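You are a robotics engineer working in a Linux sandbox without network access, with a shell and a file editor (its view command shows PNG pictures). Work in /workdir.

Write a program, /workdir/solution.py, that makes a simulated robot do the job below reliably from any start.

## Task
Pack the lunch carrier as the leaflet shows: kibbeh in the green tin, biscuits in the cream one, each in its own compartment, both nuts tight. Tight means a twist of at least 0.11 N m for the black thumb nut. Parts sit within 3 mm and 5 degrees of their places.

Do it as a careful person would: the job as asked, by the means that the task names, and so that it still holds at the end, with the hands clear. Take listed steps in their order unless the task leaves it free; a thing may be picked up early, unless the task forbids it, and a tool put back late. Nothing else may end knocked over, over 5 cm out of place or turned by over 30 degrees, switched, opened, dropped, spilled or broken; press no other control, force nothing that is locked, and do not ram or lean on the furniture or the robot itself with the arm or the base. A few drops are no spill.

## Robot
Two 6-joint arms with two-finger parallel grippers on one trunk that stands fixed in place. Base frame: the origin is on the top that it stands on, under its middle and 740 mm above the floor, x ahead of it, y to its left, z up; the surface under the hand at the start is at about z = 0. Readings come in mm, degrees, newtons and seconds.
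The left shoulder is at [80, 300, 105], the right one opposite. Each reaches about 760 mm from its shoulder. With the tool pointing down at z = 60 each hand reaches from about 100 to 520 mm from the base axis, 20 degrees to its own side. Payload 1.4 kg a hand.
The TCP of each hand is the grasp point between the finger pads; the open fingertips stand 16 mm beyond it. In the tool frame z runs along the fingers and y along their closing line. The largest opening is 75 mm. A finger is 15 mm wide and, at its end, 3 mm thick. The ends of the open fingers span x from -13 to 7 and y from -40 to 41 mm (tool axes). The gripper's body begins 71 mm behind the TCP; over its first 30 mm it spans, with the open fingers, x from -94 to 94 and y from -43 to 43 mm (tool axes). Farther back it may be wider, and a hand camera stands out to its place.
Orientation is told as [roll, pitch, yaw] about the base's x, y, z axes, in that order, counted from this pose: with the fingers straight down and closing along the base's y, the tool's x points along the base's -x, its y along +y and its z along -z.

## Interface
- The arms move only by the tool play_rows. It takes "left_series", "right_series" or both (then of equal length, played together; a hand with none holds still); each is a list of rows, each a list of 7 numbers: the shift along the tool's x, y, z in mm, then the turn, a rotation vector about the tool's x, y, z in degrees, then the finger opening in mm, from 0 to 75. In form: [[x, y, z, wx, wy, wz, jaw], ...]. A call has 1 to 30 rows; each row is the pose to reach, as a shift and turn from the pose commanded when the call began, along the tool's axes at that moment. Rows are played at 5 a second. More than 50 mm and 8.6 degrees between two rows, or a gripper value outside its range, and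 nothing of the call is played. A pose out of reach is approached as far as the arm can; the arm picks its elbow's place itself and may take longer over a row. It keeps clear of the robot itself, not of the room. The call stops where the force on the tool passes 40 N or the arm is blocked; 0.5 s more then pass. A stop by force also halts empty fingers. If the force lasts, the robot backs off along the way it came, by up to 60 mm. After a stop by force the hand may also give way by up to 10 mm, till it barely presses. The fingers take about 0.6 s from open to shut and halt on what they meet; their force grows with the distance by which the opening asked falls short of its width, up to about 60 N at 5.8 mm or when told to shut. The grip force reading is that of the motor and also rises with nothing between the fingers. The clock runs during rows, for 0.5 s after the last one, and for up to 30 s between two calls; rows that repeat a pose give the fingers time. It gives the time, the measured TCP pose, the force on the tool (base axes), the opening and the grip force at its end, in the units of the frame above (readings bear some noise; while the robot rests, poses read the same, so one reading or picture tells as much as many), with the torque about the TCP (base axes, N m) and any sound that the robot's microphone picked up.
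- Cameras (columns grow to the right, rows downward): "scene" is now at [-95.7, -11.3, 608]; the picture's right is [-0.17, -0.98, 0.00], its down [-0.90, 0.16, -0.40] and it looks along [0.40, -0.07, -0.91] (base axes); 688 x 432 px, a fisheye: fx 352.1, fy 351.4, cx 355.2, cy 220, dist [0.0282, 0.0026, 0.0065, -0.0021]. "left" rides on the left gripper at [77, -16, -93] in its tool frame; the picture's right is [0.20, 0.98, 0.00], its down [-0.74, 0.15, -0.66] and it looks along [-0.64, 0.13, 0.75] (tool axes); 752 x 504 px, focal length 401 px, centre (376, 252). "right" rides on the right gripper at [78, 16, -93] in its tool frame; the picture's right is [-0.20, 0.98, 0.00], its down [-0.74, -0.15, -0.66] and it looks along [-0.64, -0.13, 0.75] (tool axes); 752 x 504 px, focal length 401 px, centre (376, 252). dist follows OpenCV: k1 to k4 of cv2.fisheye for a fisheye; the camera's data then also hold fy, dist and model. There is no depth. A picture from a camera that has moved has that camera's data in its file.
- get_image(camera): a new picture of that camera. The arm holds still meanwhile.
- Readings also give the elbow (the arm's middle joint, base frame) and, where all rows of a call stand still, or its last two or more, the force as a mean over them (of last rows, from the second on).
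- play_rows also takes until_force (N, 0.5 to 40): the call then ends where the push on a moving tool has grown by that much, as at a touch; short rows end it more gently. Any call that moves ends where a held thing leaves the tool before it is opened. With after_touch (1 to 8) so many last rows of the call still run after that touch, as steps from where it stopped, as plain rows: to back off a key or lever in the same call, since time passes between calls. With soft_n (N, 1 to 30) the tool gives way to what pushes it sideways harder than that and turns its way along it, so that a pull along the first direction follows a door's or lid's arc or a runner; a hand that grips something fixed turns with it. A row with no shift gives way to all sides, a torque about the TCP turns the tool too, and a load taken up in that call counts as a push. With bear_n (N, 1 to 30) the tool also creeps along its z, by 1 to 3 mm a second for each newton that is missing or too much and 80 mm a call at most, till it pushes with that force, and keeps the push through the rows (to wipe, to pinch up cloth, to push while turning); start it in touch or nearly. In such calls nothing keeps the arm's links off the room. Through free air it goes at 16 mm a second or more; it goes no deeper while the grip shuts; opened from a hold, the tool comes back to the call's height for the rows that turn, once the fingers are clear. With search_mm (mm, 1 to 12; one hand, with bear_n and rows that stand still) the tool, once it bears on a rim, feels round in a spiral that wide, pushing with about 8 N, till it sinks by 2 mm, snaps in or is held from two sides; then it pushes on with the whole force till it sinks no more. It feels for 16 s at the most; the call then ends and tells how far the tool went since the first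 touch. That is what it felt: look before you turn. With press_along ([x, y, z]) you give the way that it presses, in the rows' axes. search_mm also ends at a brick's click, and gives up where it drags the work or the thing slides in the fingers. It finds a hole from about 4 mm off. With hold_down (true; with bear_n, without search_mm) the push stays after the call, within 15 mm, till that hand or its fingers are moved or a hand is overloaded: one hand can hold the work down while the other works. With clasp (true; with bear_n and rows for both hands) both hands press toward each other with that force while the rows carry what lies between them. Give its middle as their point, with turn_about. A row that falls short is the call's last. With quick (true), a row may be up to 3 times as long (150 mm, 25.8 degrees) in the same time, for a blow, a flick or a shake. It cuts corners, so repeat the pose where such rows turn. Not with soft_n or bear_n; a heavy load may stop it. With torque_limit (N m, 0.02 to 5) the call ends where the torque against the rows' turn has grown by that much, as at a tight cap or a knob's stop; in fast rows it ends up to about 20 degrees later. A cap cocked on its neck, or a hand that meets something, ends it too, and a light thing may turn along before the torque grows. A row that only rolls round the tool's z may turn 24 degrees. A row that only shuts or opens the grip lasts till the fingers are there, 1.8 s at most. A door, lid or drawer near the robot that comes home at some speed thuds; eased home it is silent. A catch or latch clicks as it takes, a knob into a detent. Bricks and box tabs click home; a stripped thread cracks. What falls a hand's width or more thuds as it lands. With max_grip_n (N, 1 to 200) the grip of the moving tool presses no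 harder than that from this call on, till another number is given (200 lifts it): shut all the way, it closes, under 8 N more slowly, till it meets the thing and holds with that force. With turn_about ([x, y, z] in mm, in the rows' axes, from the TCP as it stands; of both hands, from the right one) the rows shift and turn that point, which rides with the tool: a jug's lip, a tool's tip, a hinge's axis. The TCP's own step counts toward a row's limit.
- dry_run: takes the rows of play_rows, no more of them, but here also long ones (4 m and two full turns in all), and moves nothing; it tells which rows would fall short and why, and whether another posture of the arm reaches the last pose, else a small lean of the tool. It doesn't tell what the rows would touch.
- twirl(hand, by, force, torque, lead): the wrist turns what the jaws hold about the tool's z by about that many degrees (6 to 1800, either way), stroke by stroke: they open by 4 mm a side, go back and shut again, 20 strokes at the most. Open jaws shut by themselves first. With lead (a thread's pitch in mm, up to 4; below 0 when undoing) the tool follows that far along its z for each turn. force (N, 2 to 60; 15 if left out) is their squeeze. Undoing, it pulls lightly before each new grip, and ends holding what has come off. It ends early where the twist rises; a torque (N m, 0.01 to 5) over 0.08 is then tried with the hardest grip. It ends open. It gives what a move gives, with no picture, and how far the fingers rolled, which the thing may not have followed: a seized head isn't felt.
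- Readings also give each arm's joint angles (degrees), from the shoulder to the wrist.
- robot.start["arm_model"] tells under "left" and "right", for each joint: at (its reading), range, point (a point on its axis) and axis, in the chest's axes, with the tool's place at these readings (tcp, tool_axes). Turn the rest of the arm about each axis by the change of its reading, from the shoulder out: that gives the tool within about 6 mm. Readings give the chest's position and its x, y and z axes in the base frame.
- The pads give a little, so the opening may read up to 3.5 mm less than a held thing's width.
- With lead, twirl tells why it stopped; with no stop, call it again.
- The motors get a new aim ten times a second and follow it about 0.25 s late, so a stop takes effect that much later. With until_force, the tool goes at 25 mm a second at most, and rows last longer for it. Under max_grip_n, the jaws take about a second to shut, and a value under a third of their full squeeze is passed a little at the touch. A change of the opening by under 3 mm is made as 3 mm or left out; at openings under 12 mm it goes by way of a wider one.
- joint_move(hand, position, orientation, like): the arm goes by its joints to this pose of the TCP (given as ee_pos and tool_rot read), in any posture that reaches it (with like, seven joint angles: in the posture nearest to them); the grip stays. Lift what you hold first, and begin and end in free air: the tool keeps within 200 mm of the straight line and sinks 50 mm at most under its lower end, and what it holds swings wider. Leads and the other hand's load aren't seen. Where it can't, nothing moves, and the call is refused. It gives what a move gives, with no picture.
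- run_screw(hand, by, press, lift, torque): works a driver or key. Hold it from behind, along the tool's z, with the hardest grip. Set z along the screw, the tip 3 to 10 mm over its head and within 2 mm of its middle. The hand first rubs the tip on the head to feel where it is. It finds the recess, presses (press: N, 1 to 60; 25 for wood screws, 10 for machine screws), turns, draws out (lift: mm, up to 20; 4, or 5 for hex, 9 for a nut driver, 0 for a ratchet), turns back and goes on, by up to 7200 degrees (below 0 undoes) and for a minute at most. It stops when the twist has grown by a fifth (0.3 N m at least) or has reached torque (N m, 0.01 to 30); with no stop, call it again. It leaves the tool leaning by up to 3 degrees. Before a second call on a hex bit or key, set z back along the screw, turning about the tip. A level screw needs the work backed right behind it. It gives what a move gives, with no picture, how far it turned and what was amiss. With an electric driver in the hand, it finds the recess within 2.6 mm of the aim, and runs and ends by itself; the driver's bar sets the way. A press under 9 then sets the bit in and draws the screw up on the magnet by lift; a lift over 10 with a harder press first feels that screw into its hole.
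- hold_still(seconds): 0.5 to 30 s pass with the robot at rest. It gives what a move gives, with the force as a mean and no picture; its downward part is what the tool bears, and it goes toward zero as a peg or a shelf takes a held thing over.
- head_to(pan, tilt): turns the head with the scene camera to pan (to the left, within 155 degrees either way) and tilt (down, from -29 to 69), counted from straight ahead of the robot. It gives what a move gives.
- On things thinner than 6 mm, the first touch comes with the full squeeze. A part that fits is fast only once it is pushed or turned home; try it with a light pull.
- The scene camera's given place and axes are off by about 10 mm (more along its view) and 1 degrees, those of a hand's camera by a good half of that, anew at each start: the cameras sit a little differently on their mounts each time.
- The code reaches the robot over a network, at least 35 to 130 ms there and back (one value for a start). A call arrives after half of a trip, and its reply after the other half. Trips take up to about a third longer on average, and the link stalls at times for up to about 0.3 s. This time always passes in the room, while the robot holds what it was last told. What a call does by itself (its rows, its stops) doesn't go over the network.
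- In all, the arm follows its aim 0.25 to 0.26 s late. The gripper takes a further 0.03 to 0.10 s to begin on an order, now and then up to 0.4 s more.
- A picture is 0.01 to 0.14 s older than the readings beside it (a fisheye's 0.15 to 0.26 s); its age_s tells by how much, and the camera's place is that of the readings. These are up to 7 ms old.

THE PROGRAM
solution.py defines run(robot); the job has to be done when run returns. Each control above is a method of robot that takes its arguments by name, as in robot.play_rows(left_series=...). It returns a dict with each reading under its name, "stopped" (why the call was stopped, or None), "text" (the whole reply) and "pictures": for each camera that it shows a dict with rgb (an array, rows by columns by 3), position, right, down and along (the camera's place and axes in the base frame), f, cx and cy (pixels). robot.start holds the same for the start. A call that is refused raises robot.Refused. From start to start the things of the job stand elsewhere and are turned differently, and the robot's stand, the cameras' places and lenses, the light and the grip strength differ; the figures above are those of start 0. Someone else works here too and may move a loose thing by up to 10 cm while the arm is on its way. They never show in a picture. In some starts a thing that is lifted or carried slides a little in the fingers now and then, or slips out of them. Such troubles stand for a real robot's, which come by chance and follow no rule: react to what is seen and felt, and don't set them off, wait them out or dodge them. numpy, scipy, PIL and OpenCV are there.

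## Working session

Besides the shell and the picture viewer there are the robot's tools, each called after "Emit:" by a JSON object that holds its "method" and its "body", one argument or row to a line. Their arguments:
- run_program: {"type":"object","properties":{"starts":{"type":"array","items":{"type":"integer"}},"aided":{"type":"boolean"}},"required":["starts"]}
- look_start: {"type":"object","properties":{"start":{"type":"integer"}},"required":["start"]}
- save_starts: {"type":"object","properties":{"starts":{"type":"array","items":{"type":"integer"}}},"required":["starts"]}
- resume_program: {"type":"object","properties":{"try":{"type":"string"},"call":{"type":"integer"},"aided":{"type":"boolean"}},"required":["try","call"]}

Start 0 reads:
time_s: 0.0
left_ee_pos: [398.2, 297.3, 135.6]
left_tool_rot: [-0.3, 0.0, 0.0]
left_force: [-0.6, 0.1, 0.1]
left_moment: [0.01, 0.01, 0.0]
left_finger_gap: 75.0
left_finger_force: 0.0
left_joint angles: [0.3, 25.1, 0.0, 71.4, 83.5, 89.7, 0.3]
left_elbow: [192.1, 298.9, 344.0]
right_ee_pos: [398.0, -298.5, 130.7]
right_tool_rot: [0.1, 0.0, -0.2]
right_force: [0.0, 0.8, 0.5]
right_moment: [-0.02, 0.02, -0.02]
right_finger_gap: 75.0
right_finger_force: 0.1
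right_joint angles: [0.2, 24.9, 0.0, 72.8, 82.2, 89.9, 0.4]
right_elbow: [191.0, -300.0, 345.0]
chest position: [0.0, 0.4, 105.1]
chest axes: [[1.0, 0.0, 0.0], [0.0, 1.0, 0.0], [0.0, 0.0, 1.0]]
head pan, tilt: [-10.0, 66.2]
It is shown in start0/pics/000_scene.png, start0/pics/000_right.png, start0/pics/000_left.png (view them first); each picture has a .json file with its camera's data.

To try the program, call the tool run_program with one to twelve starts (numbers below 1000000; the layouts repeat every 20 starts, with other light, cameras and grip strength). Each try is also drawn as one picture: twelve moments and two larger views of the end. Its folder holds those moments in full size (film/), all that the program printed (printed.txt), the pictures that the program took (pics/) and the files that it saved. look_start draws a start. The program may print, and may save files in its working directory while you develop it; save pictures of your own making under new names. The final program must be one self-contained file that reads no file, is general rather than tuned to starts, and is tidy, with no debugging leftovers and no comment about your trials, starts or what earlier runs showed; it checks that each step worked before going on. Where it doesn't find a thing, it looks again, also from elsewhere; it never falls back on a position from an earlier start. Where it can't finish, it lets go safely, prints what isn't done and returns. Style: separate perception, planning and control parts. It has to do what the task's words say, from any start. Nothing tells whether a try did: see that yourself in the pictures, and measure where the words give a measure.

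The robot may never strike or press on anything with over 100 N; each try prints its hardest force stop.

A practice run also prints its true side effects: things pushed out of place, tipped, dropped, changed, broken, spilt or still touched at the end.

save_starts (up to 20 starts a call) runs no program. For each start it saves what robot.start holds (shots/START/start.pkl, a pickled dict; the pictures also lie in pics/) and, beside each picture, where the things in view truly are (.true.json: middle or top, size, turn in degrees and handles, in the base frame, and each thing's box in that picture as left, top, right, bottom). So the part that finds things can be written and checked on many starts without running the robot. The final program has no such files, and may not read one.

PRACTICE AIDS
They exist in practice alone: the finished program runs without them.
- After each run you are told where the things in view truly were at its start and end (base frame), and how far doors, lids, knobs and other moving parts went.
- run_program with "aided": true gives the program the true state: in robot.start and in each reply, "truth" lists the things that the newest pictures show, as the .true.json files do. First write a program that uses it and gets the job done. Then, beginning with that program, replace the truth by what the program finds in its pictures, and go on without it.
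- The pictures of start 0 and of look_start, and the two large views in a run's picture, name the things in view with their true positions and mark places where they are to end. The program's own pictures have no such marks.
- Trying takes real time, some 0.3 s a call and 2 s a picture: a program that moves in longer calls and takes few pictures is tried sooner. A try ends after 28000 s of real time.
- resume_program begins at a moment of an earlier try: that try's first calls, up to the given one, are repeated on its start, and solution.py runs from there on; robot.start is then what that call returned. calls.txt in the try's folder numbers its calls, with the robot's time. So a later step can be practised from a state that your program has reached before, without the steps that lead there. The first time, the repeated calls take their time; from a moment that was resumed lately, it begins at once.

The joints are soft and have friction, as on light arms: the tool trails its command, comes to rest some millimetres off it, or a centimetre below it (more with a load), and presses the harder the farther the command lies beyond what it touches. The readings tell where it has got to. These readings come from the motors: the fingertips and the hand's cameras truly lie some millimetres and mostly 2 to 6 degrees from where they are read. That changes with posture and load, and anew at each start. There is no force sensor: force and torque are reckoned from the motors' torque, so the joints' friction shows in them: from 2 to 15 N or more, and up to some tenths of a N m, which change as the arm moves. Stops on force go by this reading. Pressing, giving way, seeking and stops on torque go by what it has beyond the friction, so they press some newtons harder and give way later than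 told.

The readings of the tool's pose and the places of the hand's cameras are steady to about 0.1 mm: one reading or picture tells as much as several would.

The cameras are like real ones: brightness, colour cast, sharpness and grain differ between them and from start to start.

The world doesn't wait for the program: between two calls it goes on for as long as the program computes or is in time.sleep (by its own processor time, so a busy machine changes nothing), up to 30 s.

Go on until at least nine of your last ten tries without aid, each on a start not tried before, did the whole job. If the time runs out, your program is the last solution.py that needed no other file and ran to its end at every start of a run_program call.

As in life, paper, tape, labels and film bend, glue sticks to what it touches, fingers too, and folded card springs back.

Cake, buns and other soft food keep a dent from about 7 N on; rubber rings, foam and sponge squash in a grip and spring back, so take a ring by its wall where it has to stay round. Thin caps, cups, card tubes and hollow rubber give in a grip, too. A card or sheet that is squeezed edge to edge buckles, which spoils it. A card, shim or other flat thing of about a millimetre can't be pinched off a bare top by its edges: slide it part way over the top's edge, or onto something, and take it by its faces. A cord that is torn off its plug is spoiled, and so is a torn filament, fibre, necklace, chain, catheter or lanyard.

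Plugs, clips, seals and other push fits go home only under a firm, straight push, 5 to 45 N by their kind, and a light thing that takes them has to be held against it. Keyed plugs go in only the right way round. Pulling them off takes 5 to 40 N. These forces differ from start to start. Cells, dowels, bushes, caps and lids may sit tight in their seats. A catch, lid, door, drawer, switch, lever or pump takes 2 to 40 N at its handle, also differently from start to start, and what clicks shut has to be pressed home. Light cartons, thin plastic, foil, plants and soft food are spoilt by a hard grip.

```bash
cd /workdir; ls -laR . | head -50; cat start0/pics/*.json; nproc; free -g; python3 -V; pip list 2>/dev/null
```

```text
.:
total 16
drwxr-xr-x  4 agent agent 4096 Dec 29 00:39 .
drwxr-xr-x 22 root  root  4096 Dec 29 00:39 ..
drwxr-xr-x  2 agent agent 4096 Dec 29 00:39 pics
drwxr-xr-x  3 agent agent 4096 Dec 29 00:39 start0

./pics:
total 8
drwxr-xr-x 2 agent agent 4096 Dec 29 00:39 .
drwxr-xr-x 4 agent agent 4096 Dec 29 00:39 ..

./start0:
total 12
drwxr-xr-x 3 agent agent 4096 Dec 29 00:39 .
drwxr-xr-x 4 agent agent 4096 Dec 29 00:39 ..
drwxr-xr-x 2 agent agent 4096 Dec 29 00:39 pics

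./start0/pics:
total 1276
drwxr-xr-x 2 agent agent   4096 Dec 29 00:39 .
drwxr-xr-x 3 agent agent   4096 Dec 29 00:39 ..
-rw-r--r-- 1 agent agent    195 Jan  1  1970 000_left.json
-rw-r--r-- 1 agent agent 457372 Jan  1  1970 000_left.png
-rw-r--r-- 1 agent agent    197 Jan  1  1970 000_right.json
-rw-r--r-- 1 agent agent 396873 Jan  1  1970 000_right.png
-rw-r--r-- 1 agent agent    271 Jan  1  1970 000_scene.json
-rw-r--r-- 1 agent agent 429799 Jan  1  1970 000_scene.png
{"position": [320.6, 281.7, 229.3], "right": [-0.2034, 0.9791, -0.0046], "down": [0.7391, 0.1566, 0.655], "along": [0.6421, 0.1298, -0.7555], "f": 401.1, "cx": 376.0, "cy": 252.0, "age_s": 0.094}{"position": [320.4, -282.3, 224.3], "right": [0.2073, 0.9783, 0.0016], "down": [0.7376, -0.1574, 0.6566], "along": [0.6426, -0.1349, -0.7542], "f": 401.1, "cx": 376.0, "cy": 252.0, "age_s": 0.076}{"position": [-95.7, -11.3, 608.0], "right": [-0.1735, -0.9848, 0.0], "down": [-0.9009, 0.1587, -0.404], "along": [0.3979, -0.0701, -0.9148], "f": 352.1, "cx": 355.2, "cy": 220.0, "fy": 351.4, "dist": [0.0282, 0.0026, 0.0065, -0.0021], "model": "fisheye", "age_s": 0.192}2
               total        used        free      shared  buff/cache   available
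Mem:               3           0           3           0           0           3
Swap:              0           0           0
Python 3.13.15
```

View /workdir/start0/pics/000_scene.png

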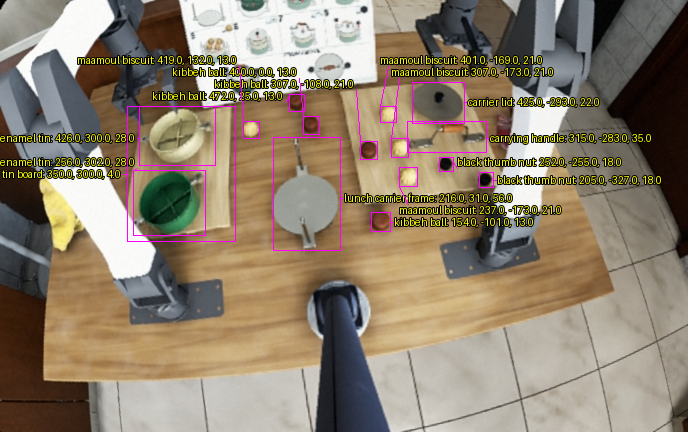

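View /workdir/start0/pics/000_right.png

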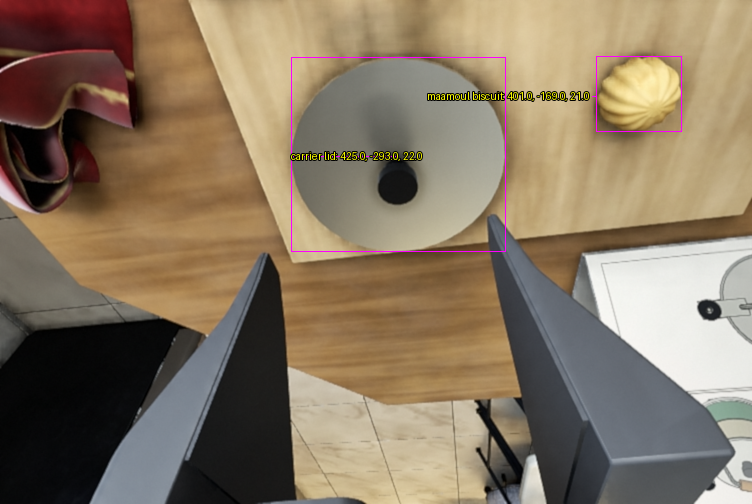

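View /workdir/start0/pics/000_left.png

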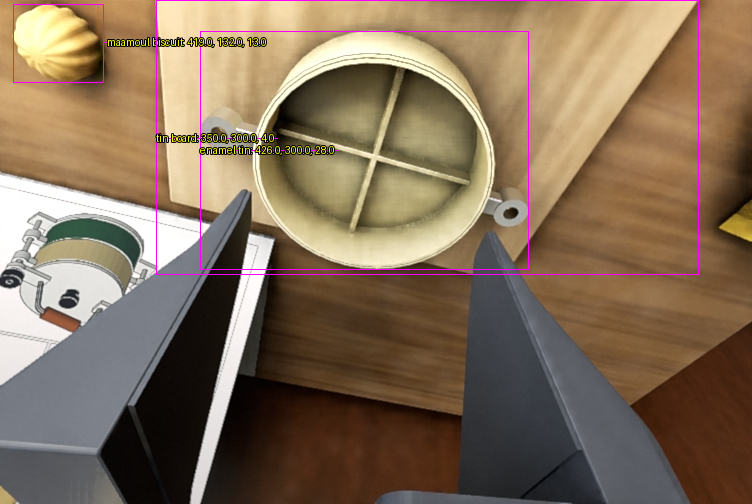

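Emit:
{"method": "save_starts", "body": {
  "starts": [0,1,2,3,4,5,6,7,8,9,10,11,12,13,14,15,16,17,18,19]
}}

```text
shots/0: start.pkl, pics/000_scene.true.json, pics/000_right.true.json, pics/000_left.true.json
shots/1: start.pkl, pics/000_scene.true.json, pics/000_right.true.json, pics/000_left.true.json
shots/2: start.pkl, pics/000_scene.true.json, pics/000_right.true.json, pics/000_left.true.json
shots/3: start.pkl, pics/000_scene.true.json, pics/000_right.true.json, pics/000_left.true.json
shots/4: start.pkl, pics/000_scene.true.json, pics/000_right.true.json, pics/000_left.true.json
shots/5: start.pkl, pics/000_scene.true.json, pics/000_right.true.json, pics/000_left.true.json
shots/6: start.pkl, pics/000_scene.true.json, pics/000_right.true.json, pics/000_left.true.json
shots/7: start.pkl, pics/000_scene.true.json, pics/000_right.true.json, pics/000_left.true.json
shots/8: start.pkl, pics/000_scene.true.json, pics/000_right.true.json, pics/000_left.true.json
shots/9: start.pkl, pics/000_scene.true.json, pics/000_right.true.json, pics/000_left.true.json
shots/10: start.pkl, pics/000_scene.true.json, pics/000_right.true.json, pics/000_left.true.json
shots/11: start.pkl, pics/000_scene.true.json, pics/000_right.true.json, pics/000_left.true.json
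shots/12: start.pkl, pics/000_scene.true.json, pics/000_right.true.json, pics/000_left.true.json
shots/13: start.pkl, pics/000_scene.true.json, pics/000_right.true.json, pics/000_left.true.json
shots/14: start.pkl, pics/000_scene.true.json, pics/000_right.true.json, pics/000_left.true.json
shots/15: start.pkl, pics/000_scene.true.json, pics/000_right.true.json, pics/000_left.true.json
shots/16: start.pkl, pics/000_scene.true.json, pics/000_right.true.json, pics/000_left.true.json
shots/17: start.pkl, pics/000_scene.true.json, pics/000_right.true.json, pics/000_left.true.json
shots/18: start.pkl, pics/000_scene.true.json, pics/000_right.true.json, pics/000_left.true.json
shots/19: start.pkl, pics/000_scene.true.json, pics/000_right.true.json, pics/000_left.true.json
```

Emit:
{"method": "look_start", "body": {
  "start": 1
}}

```text
time_s: 0.0
left_ee_pos: [400.2, 297.6, 108.9]
left_tool_rot: [-0.2, -0.4, 0.1]
left_force: [-0.6, -0.8, 0.4]
left_moment: [-0.01, 0.06, 0.0]
left_finger_gap: 75.0
left_finger_force: 0.1
left_joint angles: [0.3, 24.6, 0.0, 78.0, 76.9, 89.8, 0.4]
left_elbow: [190.0, 298.9, 345.1]
right_ee_pos: [399.0, -299.1, 130.8]
right_tool_rot: [-0.4, -0.3, 0.1]
right_force: [-0.4, -0.1, 0.4]
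right_moment: [-0.01, -0.01, 0.01]
right_finger_gap: 75.0
right_finger_force: 0.1
right_joint angles: [0.3, 24.9, 0.0, 72.8, 82.1, 90.4, 0.2]
right_elbow: [191.1, -299.1, 345.0]
chest position: [-0.0, -0.1, 105.1]
chest axes: [[1.0, 0.0, 0.0], [0.0, 1.0, 0.0], [0.0, 0.0, 1.0]]
head pan, tilt: [24.4, 67.8]
pictures: runs/002_start1/pics/000_scene.png, runs/002_start1/pics/000_right.png, runs/002_start1/pics/000_left.png
```

```bash
cd /workdir; ls -R shots/0 runs; cat shots/0/pics/000_scene.true.json; echo; cat shots/0/pics/000_left.true.json; echo;  python3 -c "
import pickle
d=pickle.load(open('shots/0/start.pkl','rb'))
for k,v in d.items():
    if k=='pictures':
        for c,p in v.items(): print(c,{a:(b if a!='rgb' else b.shape) for a,b in p.items()})
    else: print(k,':',v)
import numpy, scipy, cv2, PIL
print(numpy.__version__, scipy.__version__, cv2.__version__, PIL.__version__)
"; python3 -c "import matplotlib; print(matplotlib.__version__)"; python3 -c "import torch"; python3 -c "import sklearn"; python3 -c "import numba"; which gcc
```

```text
runs:
002_start1

runs/002_start1:
pics

runs/002_start1/pics:
000_left.json
000_left.png
000_right.json
000_right.png
000_scene.json
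000_scene.png

shots/0:
pics
start.pkl

shots/0/pics:
000_left.json
000_left.png
000_left.true.json
000_right.json
000_right.png
000_right.true.json
000_scene.json
000_scene.png
000_scene.true.json
{"time_s": 0.0, "things": [{"name": "lunch carrier frame", "centre": [216.0, 31.0, 56.0], "size": [176.0, 126.0, 112.0], "yaw": -1.0, "tilt": 0, "foot_top_z": [0.0, 112.0], "box": [273, 137, 340, 250]}, {"name": "enamel tin", "centre": [256.0, 302.0, 28.0], "size": [174.0, 120.0, 40.0], "yaw": 120.0, "tilt": 0, "foot_top_z": [8.0, 48.0], "box": [133, 170, 205, 235]}, {"name": "enamel tin", "centre": [426.0, 300.0, 28.0], "size": [174.0, 120.0, 40.0], "yaw": -90.0, "tilt": 0, "foot_top_z": [8.0, 48.0], "box": [139, 106, 215, 165]}, {"name": "kibbeh ball", "centre": [154.0, -101.0, 13.0], "size": [34.0, 34.0, 26.0], "yaw": -18.0, "tilt": 0, "foot_top_z": [0.0, 26.0], "box": [371, 212, 390, 231]}, {"name": "maamoul biscuit", "centre": [237.0, -173.0, 21.0], "size": [34.0, 34.0, 26.0], "yaw": -90.0, "tilt": 0, "foot_top_z": [8.0, 34.0], "box": [399, 167, 417, 186]}, {"name": "kibbeh ball", "centre": [307.0, -108.0, 21.0], "size": [34.0, 34.0, 26.0], "yaw": -90.0, "tilt": 0, "foot_top_z": [8.0, 34.0], "box": [360, 141, 377, 159]}, {"name": "maamoul biscuit", "centre": [307.0, -173.0, 21.0], "size": [34.0, 34.0, 26.0], "yaw": -90.0, "tilt": 0, "foot_top_z": [8.0, 34.0], "box": [391, 138, 408, 157]}, {"name": "kibbeh ball", "centre": [400.0, 0.0, 13.0], "size": [34.0, 34.0, 26.0], "yaw": 87.0, "tilt": 0, "foot_top_z": [0.0, 26.0], "box": [303, 116, 319, 134]}, {"name": "maamoul biscuit", "centre": [401.0, -169.0, 21.0], "size": [34.0, 34.0, 26.0], "yaw": -36.0, "tilt": 0, "foot_top_z": [8.0, 34.0], "box": [380, 106, 396, 122]}, {"name": "kibbeh ball", "centre": [472.0, 25.0, 13.0], "size":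 [34.0, 34.0, 26.0], "yaw": -31.0, "tilt": 0, "foot_top_z": [0.0, 26.0], "box": [289, 94, 304, 111]}, {"name": "maamoul biscuit", "centre": [419.0, 132.0, 13.0], "size": [34.0, 34.0, 26.0], "yaw": -26.0, "tilt": 0, "foot_top_z": [0.0, 26.0], "box": [243, 121, 259, 138]}, {"name": "carrier lid", "centre": [425.0, -293.0, 22.0], "size": [120.0, 120.0, 28.0], "yaw": -90.0, "tilt": 0, "foot_top_z": [8.0, 36.0], "box": [412, 82, 464, 123]}, {"name": "carrying handle", "centre": [315.0, -283.0, 35.0], "size": [178.0, 22.0, 54.0], "yaw": -90.0, "tilt": 0, "foot_top_z": [8.0, 62.0], "box": [407, 121, 486, 152]}, {"name": "black thumb nut", "centre": [252.0, -255.0, 18.0], "size": [26.0, 26.0, 19.0], "yaw": 6.0, "tilt": 0, "foot_top_z": [8.0, 27.0], "box": [439, 157, 453, 171]}, {"name": "black thumb nut", "centre": [205.0, -327.0, 18.0], "size": [26.0, 26.0, 19.0], "yaw": -176.0, "tilt": 0, "foot_top_z": [8.0, 27.0], "box": [479, 172, 493, 187]}, {"name": "tin board", "centre": [350.0, 300.0, 4.0], "size": [240.0, 310.0, 8.0], "yaw": -90.0, "tilt": 0, "foot_top_z": [0.0, 8.0], "box": [127, 106, 235, 241]}]}
{"time_s": 0.0, "things": [{"name": "lunch carrier frame", "centre": [216.0, 31.0, 56.0], "size": [176.0, 126.0, 112.0], "yaw": -1.0, "tilt": 0, "foot_top_z": [0.0, 112.0]}, {"name": "enamel tin", "centre": [256.0, 302.0, 28.0], "size": [174.0, 120.0, 40.0], "yaw": 120.0, "tilt": 0, "foot_top_z": [8.0, 48.0]}, {"name": "enamel tin", "centre": [426.0, 300.0, 28.0], "size": [174.0, 120.0, 40.0], "yaw": -90.0, "tilt": 0, "foot_top_z": [8.0, 48.0], "box": [200, 31, 528, 269]}, {"name": "kibbeh ball", "centre": [154.0, -101.0, 13.0], "size": [34.0, 34.0, 26.0], "yaw": -18.0, "tilt": 0, "foot_top_z": [0.0, 26.0]}, {"name": "maamoul biscuit", "centre": [237.0, -173.0, 21.0], "size":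 [34.0, 34.0, 26.0], "yaw": -90.0, "tilt": 0, "foot_top_z": [8.0, 34.0]}, {"name": "kibbeh ball", "centre": [307.0, -108.0, 21.0], "size": [34.0, 34.0, 26.0], "yaw": -90.0, "tilt": 0, "foot_top_z": [8.0, 34.0]}, {"name": "maamoul biscuit", "centre": [307.0, -173.0, 21.0], "size": [34.0, 34.0, 26.0], "yaw": -90.0, "tilt": 0, "foot_top_z": [8.0, 34.0]}, {"name": "kibbeh ball", "centre": [400.0, 0.0, 13.0], "size": [34.0, 34.0, 26.0], "yaw": 87.0, "tilt": 0, "foot_top_z": [0.0, 26.0]}, {"name": "maamoul biscuit", "centre": [401.0, -169.0, 21.0], "size": [34.0, 34.0, 26.0], "yaw": -36.0, "tilt": 0, "foot_top_z": [8.0, 34.0]}, {"name": "kibbeh ball", "centre": [472.0, 25.0, 13.0], "size": [34.0, 34.0, 26.0], "yaw": -31.0, "tilt": 0, "foot_top_z": [0.0, 26.0]}, {"name": "maamoul biscuit", "centre": [419.0, 132.0, 13.0], "size": [34.0, 34.0, 26.0], "yaw": -26.0, "tilt": 0, "foot_top_z": [0.0, 26.0], "box": [13, 4, 103, 82]}, {"name": "carrier lid", "centre": [425.0, -293.0, 22.0], "size": [120.0, 120.0, 28.0], "yaw": -90.0, "tilt": 0, "foot_top_z": [8.0, 36.0]}, {"name": "carrying handle", "centre": [315.0, -283.0, 35.0], "size": [178.0, 22.0, 54.0], "yaw": -90.0, "tilt": 0, "foot_top_z": [8.0, 62.0]}, {"name": "black thumb nut", "centre": [252.0, -255.0, 18.0], "size": [26.0, 26.0, 19.0], "yaw": 6.0, "tilt": 0, "foot_top_z": [8.0, 27.0]}, {"name": "black thumb nut", "centre": [205.0, -327.0, 18.0], "size": [26.0, 26.0, 19.0], "yaw": -176.0, "tilt": 0, "foot_top_z": [8.0, 27.0]}, {"name": "tin board", "centre": [350.0, 300.0, 4.0], "size": [240.0, 310.0, 8.0], "yaw": -90.0, "tilt": 0, "foot_top_z": [0.0, 8.0], "box": [156, 0, 698, 274]}]}
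stopped : None
text : time_s: 0.0
left_ee_pos: [398.2, 297.3, 135.6]
left_tool_rot: [-0.3, 0.0, 0.0]
left_force: [-0.6, 0.1, 0.1]
left_moment: [0.01, 0.01, 0.0]
left_finger_gap: 75.0
left_finger_force: 0.0
left_joint angles: [0.3, 25.1, 0.0, 71.4, 83.5, 89.7, 0.3]
left_elbow: [192.1, 298.9, 344.0]
right_ee_pos: [398.0, -298.5, 130.7]
right_tool_rot: [0.1, 0.0, -0.2]
right_force: [0.0, 0.8, 0.5]
right_moment: [-0.02, 0.02, -0.02]
right_finger_gap: 75.0
right_finger_force: 0.1
right_joint angles: [0.2, 24.9, 0.0, 72.8, 82.2, 89.9, 0.4]
right_elbow: [191.0, -300.0, 345.0]
chest position: [0.0, 0.4, 105.1]
chest axes: [[1.0, 0.0, 0.0], [0.0, 1.0, 0.0], [0.0, 0.0, 1.0]]
head pan, tilt: [-10.0, 66.2]
time_s : 0.0
left_ee_pos : [398.2, 297.3, 135.6]
left_tool_rot : [-0.3, 0.0, 0.0]
left_force : [-0.6, 0.1, 0.1]
left_moment : [0.01, 0.01, 0.0]
left_finger_gap : 75.0
left_finger_force : 0.0
left_joint angles : [0.3, 25.1, 0.0, 71.4, 83.5, 89.7, 0.3]
left_elbow : [192.1, 298.9, 344.0]
right_ee_pos : [398.0, -298.5, 130.7]
right_tool_rot : [0.1, 0.0, -0.2]
right_force : [0.0, 0.8, 0.5]
right_moment : [-0.02, 0.02, -0.02]
right_finger_gap : 75.0
right_finger_force : 0.1
right_joint angles : [0.2, 24.9, 0.0, 72.8, 82.2, 89.9, 0.4]
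right_elbow : [191.0, -300.0, 345.0]
chest position : [0.0, 0.4, 105.1]
chest axes : [[1.0, 0.0, 0.0], [0.0, 1.0, 0.0], [0.0, 0.0, 1.0]]
head pan, tilt : [-10.0, 66.2]
scene {'position': array([-95.7, -11.3, 608. ]), 'right': array([-0.1735, -0.9848,  0.    ]), 'down': array([-0.9009,  0.1587, -0.404 ]), 'along': array([ 0.3979, -0.0701, -0.9148]), 'f': 352.1, 'cx': 355.2, 'cy': 220.0, 'fy': 351.4, 'dist': array([ 0.0282,  0.0026,  0.0065, -0.0021]), 'model': 'fisheye', 'age_s': 0.192, 'rgb': (432, 688, 3)}
right {'position': array([ 320.4, -282.3,  224.3]), 'right': array([0.2073, 0.9783, 0.0016]), 'down': array([ 0.7376, -0.1574,  0.6566]), 'along': array([ 0.6426, -0.1349, -0.7542]), 'f': 401.1, 'cx': 376.0, 'cy': 252.0, 'age_s': 0.076, 'rgb': (504, 752, 3)}
left {'position': array([320.6, 281.7, 229.3]), 'right': array([-0.2034,  0.9791, -0.0046]), 'down': array([0.7391, 0.1566, 0.655 ]), 'along': array([ 0.6421,  0.1298, -0.7555]), 'f': 401.1, 'cx': 376.0, 'cy': 252.0, 'age_s': 0.094, 'rgb': (504, 752, 3)}
arm_model : {'left': {'at': [0.25, 25.11, 0.01, 71.42, 83.51, 89.73, 0.28], 'range': [[-148.0, 173.0], [-88.0, 118.0], [0.0, 0.0], [2.0, 175.0], [-88.0, 88.0], [2.0, 178.0], [-118.0, 118.0]], 'point': [[60.0, 300.0, -40.9], [80.0, 299.9, 0.0], [80.0, 299.9, 0.0], [192.0, 299.4, 239.1], [442.3, 298.3, 270.8], [481.7, 298.2, 196.8], [442.2, 298.2, 161.5]], 'axis': [[0.0, 0.0, -1.0], [0.0044, 1.0, 0.0], [0.0, 0.0, 0.0], [0.0044, 1.0, 0.0], [0.0044, 1.0, 0.0], [1.0, -0.0044, -0.0007], [0.0008, 0.0047, 1.0]], 'slides': [False, False, False, False, False, False, False], 'tcp': [398.1, 297.5, 30.6], 'tool_axes': [[-1.0, -0.0005, 0.0008], [-0.0005, 1.0, -0.0047], [-0.0008, -0.0047, -1.0]]}, 'right': {'at': [0.18, 24.88, 0.0, 72.82, 82.25, 89.91, 0.43], 'range': [[-148.0,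 173.0], [-88.0, 118.0], [0.0, 0.0], [2.0, 175.0], [-88.0, 88.0], [2.0, 178.0], [-118.0, 118.0]], 'point': [[60.0, -300.0, -40.9], [80.0, -299.9, 0.0], [80.0, -299.9, 0.0], [191.1, -299.6, 239.5], [441.9, -298.7, 266.1], [481.5, -298.6, 192.2], [442.0, -298.7, 156.8]], 'axis': [[0.0, 0.0, 1.0], [-0.0032, 1.0, 0.0], [0.0, 0.0, 0.0], [-0.0032, 1.0, 0.0], [-0.0032, 1.0, 0.0], [-1.0, -0.0032, -0.0009], [0.0009, 0.0017, -1.0]], 'slides': [False, False, False, False, False, False, False], 'tcp': [398.1, -298.3, 25.8], 'tool_axes': [[-1.0, 0.0042, -0.0008], [0.0042, 1.0, 0.0017], [0.0009, 0.0017, -1.0]]}}
2.3.5 1.16.1 4.12.0 12.3.0Traceback (most recent call last):
  File "<string>", line 1, in <module>
    import matplotlib; print(matplotlib.__version__)
    ^^^^^^^^^^^^^^^^^
ModuleNotFoundError: No module named 'matplotlib'
Traceback (most recent call last):
  File "<string>", line 1, in <module>
    import torch
ModuleNotFoundError: No module named 'torch'
Traceback (most recent call last):
  File "<string>", line 1, in <module>
    import sklearn
ModuleNotFoundError: No module named 'sklearn'
Traceback (most recent call last):
  File "<string>", line 1, in <module>
    import numba
ModuleNotFoundError: No module named 'numba'
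which: no gcc in (/usr/local/sbin:/usr/local/bin:/usr/sbin:/usr/bin:/sbin:/bin)
```

View /workdir/runs/002_start1/pics/000_scene.png

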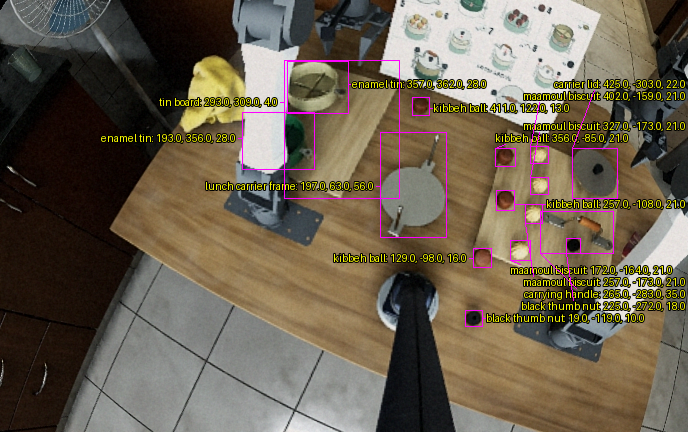

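```bash
cd /workdir; python3 -c "
import json,pickle
for s in range(20):
    d=json.load(open(f'shots/{s}/pics/000_scene.true.json'))
    st=pickle.load(open(f'shots/{s}/start.pkl','rb'))
    print('== start',s, st['left_ee_pos'], st['right_ee_pos'], st['head pan, tilt'], st['chest position'], st['pictures']['scene']['position'], st['pictures']['scene']['f'],st['pictures']['left']['f'])
    out={}
    for t in d['things']:
        out.setdefault(t['name'],[]).append('(%d,%d,%d y%d%s)'%(*t['centre'],t['yaw'],(' T%d'%t['tilt']) if t['tilt'] else ''))
    for k,v in out.items(): print('   ',k,' '.join(v))
"
python3 -c "
from PIL import Image
for k in range(0,20,4):
    im=Image.new('RGB',(688*2,432*2))
    for i in range(4):
        im.paste(Image.open(f'/workdir/shots/{k+i}/pics/000_scene.png'),((i%2)*688,(i//2)*432))
    im.save(f'/tmp/sheet{k}.png')
"
```

```text
== start 0 [398.2, 297.3, 135.6] [398.0, -298.5, 130.7] [-10.0, 66.2] [0.0, 0.4, 105.1] [-95.7 -11.3 608. ] 352.1 401.1
    lunch carrier frame (216,31,56 y-1)
    enamel tin (256,302,28 y120) (426,300,28 y-90)
    kibbeh ball (154,-101,13 y-18) (307,-108,21 y-90) (400,0,13 y87) (472,25,13 y-31)
    maamoul biscuit (237,-173,21 y-90) (307,-173,21 y-90) (401,-169,21 y-36) (419,132,13 y-26)
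    carrier lid (425,-293,22 y-90)
    carrying handle (315,-283,35 y-90)
    black thumb nut (252,-255,18 y6) (205,-327,18 y-176)
    tin board (350,300,4 y-90)
== start 1 [400.2, 297.6, 108.9] [399.0, -299.1, 130.8] [24.4, 67.8] [-0.0, -0.1, 105.1] [-102.9   26.   606.1] 352.1 401.1
    lunch carrier frame (197,63,56 y176)
    enamel tin (193,356,28 y-95) (357,362,28 y-92)
    kibbeh ball (129,-98,16 y155 T19) (257,-108,21 y-90) (356,-85,21 y-123) (411,122,13 y36)
    maamoul biscuit (172,-164,21 y148) (257,-173,21 y-90) (327,-173,21 y-90) (402,-159,21 y28)
    carrier lid (425,-303,22 y122)
    carrying handle (265,-283,35 y-90)
    black thumb nut (225,-272,18 y173) (19,-119,10 y-69)
    tin board (293,309,4 y-90)
== start 2 [397.0, 297.7, 131.8] [398.5, -298.0, 130.9] [18.0, 63.4] [-0.0, -0.1, 105.1] [-94.   21.4 611.3] 352.1 401.1Traceback (most recent call last):
  File "<string>", line 9, in <module>
    out.setdefault(t['name'],[]).append('(%d,%d,%d y%d%s)'%(*t['centre'],t['yaw'],(' T%d'%t['tilt']) if t['tilt'] else ''))
                                                                         ~^^^^^^^
KeyError: 'yaw'
```

View /tmp/sheet0.png

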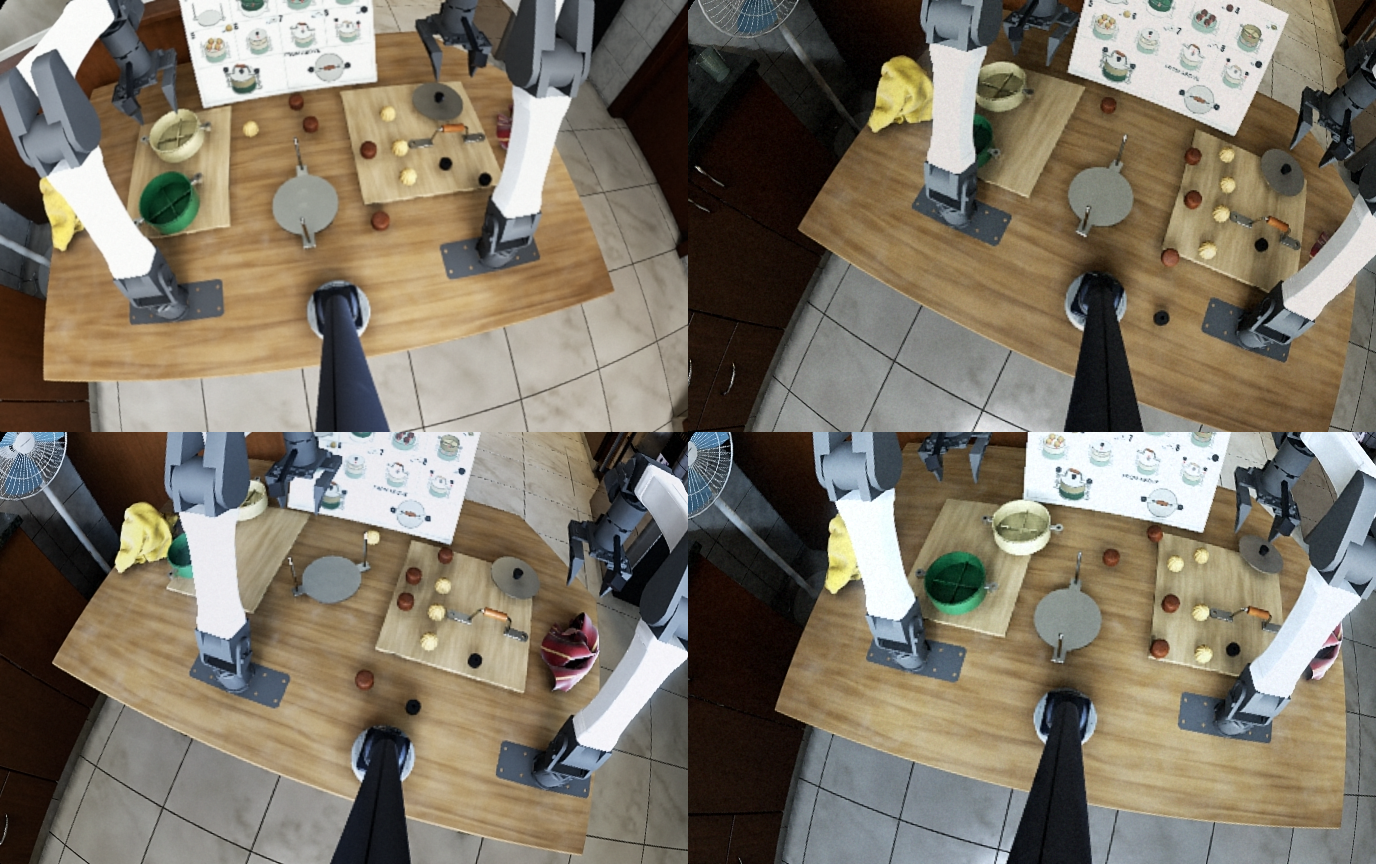

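```bash
cd /workdir; python3 -c "
import json,pickle
for s in range(20):
    d=json.load(open(f'shots/{s}/pics/000_scene.true.json'))
    st=pickle.load(open(f'shots/{s}/start.pkl','rb'))
    print('== start',s, st['left_ee_pos'], st['right_ee_pos'], st['head pan, tilt'], st['chest position'], st['pictures']['scene']['position'], st['pictures']['scene']['f'],st['pictures']['left']['f'])
    out={}
    for t in d['things']:
        out.setdefault(t['name'],[]).append('(%d,%d,%d y%s%s)'%(*t['centre'],t.get('yaw'),(' T%d'%t['tilt']) if t.get('tilt') else '') if 'yaw' in t else str(t))
    print('   '+' | '.join(k.split()[-1]+' '+' '.join(v) for k,v in out.items()).replace('.0',''))
"
```

```text
== start 0 [398.2, 297.3, 135.6] [398.0, -298.5, 130.7] [-10.0, 66.2] [0.0, 0.4, 105.1] [-95.7 -11.3 608. ] 352.1 401.1
   frame (216,31,56 y-1) | tin (256,302,28 y120) (426,300,28 y-90) | ball (154,-101,13 y-18) (307,-108,21 y-90) (400,0,13 y87) (472,25,13 y-31) | biscuit (237,-173,21 y-90) (307,-173,21 y-90) (401,-169,21 y-36) (419,132,13 y-26) | lid (425,-293,22 y-90) | handle (315,-283,35 y-90) | nut (252,-255,18 y6) (205,-327,18 y-176) | board (350,300,4 y-90)
== start 1 [400.2, 297.6, 108.9] [399.0, -299.1, 130.8] [24.4, 67.8] [-0.0, -0.1, 105.1] [-102.9   26.   606.1] 352.1 401.1
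   frame (197,63,56 y176) | tin (193,356,28 y-95) (357,362,28 y-92) | ball (129,-98,16 y155 T19) (257,-108,21 y-90) (356,-85,21 y-123) (411,122,13 y36) | biscuit (172,-164,21 y148) (257,-173,21 y-90) (327,-173,21 y-90) (402,-159,21 y28) | lid (425,-303,22 y122) | handle (265,-283,35 y-90) | nut (225,-272,18 y173) (19,-119,10 y-69) | board (293,309,4 y-90)
== start 2 [397.0, 297.7, 131.8] [398.5, -298.0, 130.9] [18.0, 63.4] [-0.0, -0.1, 105.1] [-94.   21.4 611.3] 352.1 401.1
   frame (326,207,56 y-47) | tin (292,542,28 y175) (494,513,28 y-180) | ball (124,69,13 y-16) (307,42,21 y-90) (377,42,21 y-90) (460,-13,21 y-162) | biscuit (237,-23,21 y-90) (307,-23,21 y-90) (377,-23,21 y-90) (471,160,13 y73) | lid (465,-181,22 y87) | handle (315,-133,35 y-90) | nut (222,-116,18 y-22) (102,-26,10 y108) | napkin {'name': 'napkin', 'centre': [335, -338, 17], 'corners': [[415, -334, 1], [283, -256, 10], [216, -285, 2], [396, -386, 14]], 'top_z': 53, 'own_corners': [[328, -306, 1], [415, -334, 1], [340, -263, 27], [216, -285, 2]], 'lies_open': 0.25, 'box': [540, 179, 598, 260]}
== start 3 [397.6, 297.9, 131.3] [399.1, -297.7, 130.8] [12.8, 68.8] [-0.2, 0.0, 105.0] [-100.1   13.7  605.1] 352.1 401.1
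   frame (189,31,56 y179) | tin (211,254,28 y-92) (369,163,28 y-89) | ball (159,-144,21 y-30) (257,-158,21 y-90) (341,-30,13 y21) (427,-117,17 y-48 T26) | biscuit (170,-232,21 y-62) (257,-223,21 y-90) (359,-165,21 y69) (397,-223,21 y-90) | lid (454,-380,21 y81 T8) | handle (265,-333,35 y-90) | nut (190,-293,18 y-90) | board (295,-278,4 y-90) | board (287,252,4 y-92)
== start 4 [398.5, 297.4, 131.0] [399.6, -297.4, 130.3] [5.8, 62.5] [-0.1, -0.0, 105.0] [-89.7   7.1 612.3] 352.1 401.1
   frame (287,153,56 y116) | tin (224,400,28 y-90) (401,459,28 y-180) | ball (152,34,17 y-6 T25) (257,-8,21 y-90) (327,-8,21 y-90) (426,87,13 y-80) | biscuit (154,-167,21 y27) (257,-73,21 y-90) (348,-82,21 y103) (424,-76,21 y123) | lid (457,-218,21 y157 T7) | handle (265,-183,35 y-90) | nut (216,-168,18 y94) (29,-90,10 y35) | napkin {'name': 'napkin', 'centre': [285, -388, 17], 'corners': [[365, -384, 1], [233, -306, 10], [166, -335, 2], [346, -436, 14]], 'top_z': 53, 'own_corners': [[278, -356, 1], [365, -384, 1], [290, -313, 27], [166, -335, 2]], 'lies_open': 0.25, 'box': [520, 172, 574, 252]}
== start 5 [398.2, 297.7, 131.3] [397.3, -297.7, 131.0] [-8.6, 53.9] [-0.1, -0.1, 104.9] [-78.8 -12.3 623.8] 352.1 401.1
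   frame (294,97,56 y-101) | tin (267,412,28 y-75) (510,401,28 y14 T7) | ball (160,-45,13 y-146) (307,-58,21 y-90) (365,-73,21 y-37) (467,143,13 y-38) | biscuit (237,-123,21 y-90) (307,-123,21 y-90) (411,62,13 y160) (473,73,13 y113) | lid (483,-242,22 y-9) | handle (315,-233,35 y-90) | nut (212,-177,18 y-42) (198,-252,18 y129) | board (350,350,4 y-90)
== start 6 [399.7, 297.5, 118.0] [397.7, -297.8, 130.9] [0.0, 56.6] [0.1, -0.2, 105.0] [-81.3  -0.  620. ] 352.1 401.1
   frame (293,190,56 y-83) | tin (267,448,28 y-92) (427,429,28 y90) | ball (163,70,13 y123) (307,42,21 y-90) (402,115,13 y-13) (447,42,21 y-90) | biscuit (207,-9,21 y141) (307,-23,21 y-90) (374,26,21 y-143) (447,-23,21 y-90) | lid (443,-170,22 y-6) | handle (315,-133,35 y-90) | nut (224,-115,18 y163) (153,-72,10 y73) | napkin {'name': 'napkin', 'centre': [335, -338, 17], 'corners': [[415, -334, 1], [283, -256, 10], [216, -285, 2], [396, -386, 14]], 'top_z': 53, 'own_corners': [[328, -306, 1], [415, -334, 1], [340, -263, 27], [216, -285, 2]], 'lies_open': 0.25, 'box': [479, 176, 535, 264]}
== start 7 [397.1, 297.8, 131.3] [158.7, -539.6, 130.8] [4.4, 36.7] [0.1, -0.1, 105.0] [-61.1   7.5 651.2] 352.1 401.1
   frame (251,-147,56 y-89) | tin (245,150,28 y161) (426,100,28 y-90) | ball (214,-300,21 y-106) (391,-405,21 y71) (408,-140,13 y74) (427,-224,13 y-95) | biscuit (237,-373,21 y-90) (357,-485,21 y-90) (369,-284,21 y-18) (480,-354,21 y-162) | lid (461,-507,22 y82) | handle (315,-483,35 y-90) | nut (227,-439,18 y-74) (156,-355,10 y174) | t-shirt {'name': 'yellow t-shirt', 'centre': [310, 367, 36], 'corners': [[418, 333, 2], [346, 439, 6], [201, 396, 3], [271, 273, 15]], 'top_z': 121, 'own_corners': [[241, 373, 1], [304, 362, 1], [367, 306, 12], [251, 423, 4]], 'lies_open': 0.17, 'neck': [396, 364, 2], 'box':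 [178, 289, 248, 377]}
== start 8 [398.0, 297.4, 132.1] [397.4, -297.6, 131.4] [29.2, 68.8] [0.0, -0.0, 105.1] [-106.4   29.9  605.1] 352.1 401.1
   frame (302,115,56 y-83) | tin (257,351,28 y-86) (409,361,28 y-86) | ball (81,-55,13 y-23) (307,-54,21 y-91) (412,182,13 y-110) (462,120,13 y150) | biscuit (254,-116,21 y-114) (306,-119,21 y-91) (376,-119,21 y-91) (459,-86,21 y-86) | lid (406,-217,22 y176) | handle (313,-229,35 y-91) | nut (249,-209,18 y-2) (153,-203,10 y-117) | board (333,356,4 y-86)
== start 9 [398.2, 297.7, 132.4] [397.5, -297.9, 131.3] [36.6, 68.8] [-0.1, -0.1, 104.9] [-110.7   36.5  605.1] 352.1 401.1
   frame (290,190,56 y-90) | tin (263,454,28 y-93) (414,445,28 y-93) | ball (168,58,16 y-81 T91) (301,59,21 y-56) (407,208,13 y79) (437,129,13 y-45) | biscuit (207,1,21 y-12) (307,-23,21 y-90) (377,-23,21 y-90) (430,266,13 y158) | lid (484,-118,22 y162) | handle (315,-133,35 y-90) | nut (235,-81,18 y127) (201,-171,18 y167) | napkin {'name': 'napkin', 'centre': [335, -338, 17], 'corners': [[415, -334, 1], [283, -256, 10], [216, -285, 2], [396, -386, 14]], 'top_z': 53, 'own_corners': [[328, -306, 1], [415, -334, 1], [340, -263, 27], [216, -285, 2]], 'lies_open': 0.25, 'box': [585, 234, 649, 307]}
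== start 10 [396.8, 297.8, 132.2] [398.4, -297.8, 131.0] [2.0, 56.7] [0.0, -0.0, 104.9] [-81.4   2.8 619.9] 352.1 401.1
   frame (365,104,56 y-15) | tin (274,350,28 y-90) (426,350,28 y-90) | ball (151,-13,13 y-92) (307,-58,21 y-90) (390,-39,21 y-36) (447,-58,21 y-90) | biscuit (205,-143,21 y-55) (307,-123,21 y-90) (377,-123,21 y-90) (437,-122,21 y0) | lid (440,-226,22 y1) | handle (315,-233,35 y-90) | nut (211,-216,18 y-50) (153,-268,10 y37 T180) | board (350,350,4 y-90)
== start 11 [398.9, 297.8, 125.1] [398.3, -298.4, 130.7] [-26.4, 68.8] [0.1, -0.0, 104.9] [-105.   -27.2  605.1] 352.1 401.1
   frame (252,-91,56 y-93) | tin (224,150,28 y-90) (376,150,28 y-90) | ball (110,-11,13 y115) (257,-258,21 y-90) (327,-245,21 y-21) (412,-80,13 y-161) | biscuit (169,-283,21 y174) (257,-323,21 y-90) (327,-323,21 y-90) (401,-159,13 y46) | lid (434,-479,22 y-179) | handle (265,-433,35 y-90) | nut (-22,-430,10 y-96) | board (295,-378,4 y-90) | t-shirt {'name': 'yellow t-shirt', 'centre': [260, 417, 36], 'corners': [[368, 383, 2], [296, 489, 6], [151, 446, 3], [221, 323, 15]], 'top_z': 121, 'own_corners': [[191, 423, 1], [254, 412, 1], [317, 356, 12], [201, 473, 4]], 'lies_open': 0.17, 'neck': [346, 414, 2], 'box': [66, 220, 133, 325]}
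== start 12 [398.1, 297.9, 135.2] [398.0, -298.3, 131.0] [15.6, 51.4] [-0.0, -0.1, 104.9] [-78.1  22.9 627.4] 352.1 401.1
   frame (307,101,56 y-40) | tin (274,350,28 y-90) (434,309,28 y-91) | ball (103,-13,13 y-60) (307,-58,21 y-90) (377,-58,21 y-90) (480,-14,16 y-150 T22) | biscuit (208,-117,21 y164) (307,-123,21 y-90) (377,-123,21 y-90) (457,-127,21 y-180) | lid (425,-243,22 y-90) | handle (315,-233,35 y-90) | nut (228,-221,18 y128) (55,-100,10 y-15) | board (350,350,4 y-90)
== start 13 [400.1, 298.1, 115.1] [398.1, -297.4, 130.8] [-9.0, 64.7] [0.1, 0.1, 105.0] [-93.3 -10.6 609.7] 352.1 401.1
   frame (311,-58,56 y-84) | tin (246,229,28 y85) (416,184,28 y-91) | ball (136,-163,13 y63) (307,-208,21 y-90) (377,-208,21 y-90) (428,-23,13 y104) | biscuit (260,-364,21 y-48) (307,-273,21 y-90) (377,-273,21 y-90) (449,-107,13 y-85) | lid (481,-385,22 y-150) | handle (315,-383,35 y-90) | nut (209,-337,18 y-88) (122,-436,10 y116) | board (345,-328,4 y-90)
== start 14 [399.0, 297.4, 118.4] [398.3, -298.5, 131.0] [20.4, 68.8] [-0.1, -0.0, 105.0] [-102.5   21.4  605.1] 352.1 401.1
   frame (286,66,56 y5) | tin (250,400,28 y-123) (426,350,28 y-90) | ball (211,-48,21 y-122) (307,-58,21 y-90) (377,-58,21 y-90) (449,165,13 y-132) | biscuit (237,-123,21 y-90) (307,-123,21 y-90) (377,-123,21 y-90) (457,53,13 y69) | lid (479,-278,22 y-91) | handle (315,-233,35 y-90) | nut (229,-229,18 y-10) (145,-132,10 y102) | board (350,350,4 y-90)
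== start 15 [397.9, 297.7, 131.4] [398.7, -298.2, 130.9] [16.2, 57.2] [-0.1, -0.2, 105.0] [-85.1  21.7 619.2] 352.1 401.1
   frame (256,93,56 y-92) | tin (274,350,28 y-90) (469,418,28 y-151) | ball (156,-32,17 y-100 T123) (249,-46,21 y16) (375,-53,21 y-89) (431,157,13 y-138) | biscuit (218,-105,21 y52) (306,-119,21 y-89) (402,56,13 y-139) (467,67,13 y40) | lid (437,-180,22 y-98) | handle (316,-229,35 y-89) | nut (208,-200,18 y-56) (129,-130,10 y-125) | board (350,350,4 y-90)
== start 16 [397.7, 297.7, 131.6] [398.3, -298.0, 131.1] [4.8, 61.2] [-0.0, 0.0, 104.9] [-87.7   6.1 613.9] 352.1 401.1
   frame (211,-46,56 y101) | tin (224,200,28 y-90) (375,184,28 y-95) | ball (187,-208,21 y-90) (257,-208,21 y-90) (360,-216,21 y58) (398,-68,13 y-86) | biscuit (187,-273,21 y-90) (257,-273,21 y-90) (327,-273,21 y-90) (397,-273,21 y-90) | lid (365,-425,22 y6) | handle (265,-383,35 y-90) | nut (199,-319,18 y-2) (114,-230,10 y-96) | board (295,-328,4 y-90)
== start 17 [398.1, 297.4, 130.8] [399.2, -297.7, 130.6] [3.8, 48.7] [-0.0, -0.0, 105.1] [-72.1   5.8 631.5] 352.1 401.1
   frame (178,157,56 y88) | tin (218,402,28 y-88) (377,345,28 y-97) | ball (119,5,16 y-90 T91) (257,-8,21 y-90) (338,174,13 y-128) (432,91,13 y180) | biscuit (170,-53,21 y-170) (257,-73,21 y-90) (329,9,21 y-145) (397,-73,21 y-90) | lid (397,-186,22 y35) | handle (265,-183,35 y-90) | nut (154,-123,18 y146) (42,-75,10 y-118) | napkin {'name': 'napkin', 'centre': [285, -388, 17], 'corners': [[365, -384, 1], [233, -306, 10], [166, -335, 2], [346, -436, 14]], 'top_z': 53, 'own_corners': [[278, -356, 1], [365, -384, 1], [290, -313, 27], [166, -335, 2]], 'lies_open': 0.25, 'box': [498, 256, 547, 334]}
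== start 18 [398.7, 297.1, 128.3] [398.0, -297.8, 130.8] [20.6, 44.1] [-0.1, 0.1, 105.0] [-73.1  32.6 638.8] 352.1 401.1
   frame (347,126,56 y164) | tin (274,350,28 y-90) (513,400,27 y3 T7) | ball (153,-33,13 y145) (307,-58,21 y-90) (377,-58,21 y-90) (443,-32,21 y87) | biscuit (237,-123,21 y-90) (307,-123,21 y-90) (377,-123,21 y-90) (465,-118,21 y41) | lid (497,-251,22 y-77 T9) | handle (315,-233,35 y-90) | nut (264,-212,18 y176) (197,-241,18 y42) | board (350,350,4 y-90)
== start 19 [399.0, 298.2, 125.8] [398.3, -298.8, 130.8] [-7.7, 64.3] [-0.1, -0.0, 105.0] [-92.5  -9.1 610.2] 352.1 401.1
   frame (291,12,56 y-90) | tin (244,311,28 y135) (479,302,28 y164) | ball (202,-100,16 y1 T91) (308,-134,21 y41) (377,-158,21 y-90) (455,-10,13 y-155) | biscuit (237,-223,21 y-90) (307,-223,21 y-90) (377,-223,21 y-90) (455,-69,13 y-71) | lid (431,-371,22 y173) | handle (315,-333,35 y-90) | nut (209,-285,18 y-145) | board (345,-278,4 y-90) | board (343,252,4 y-92)
```

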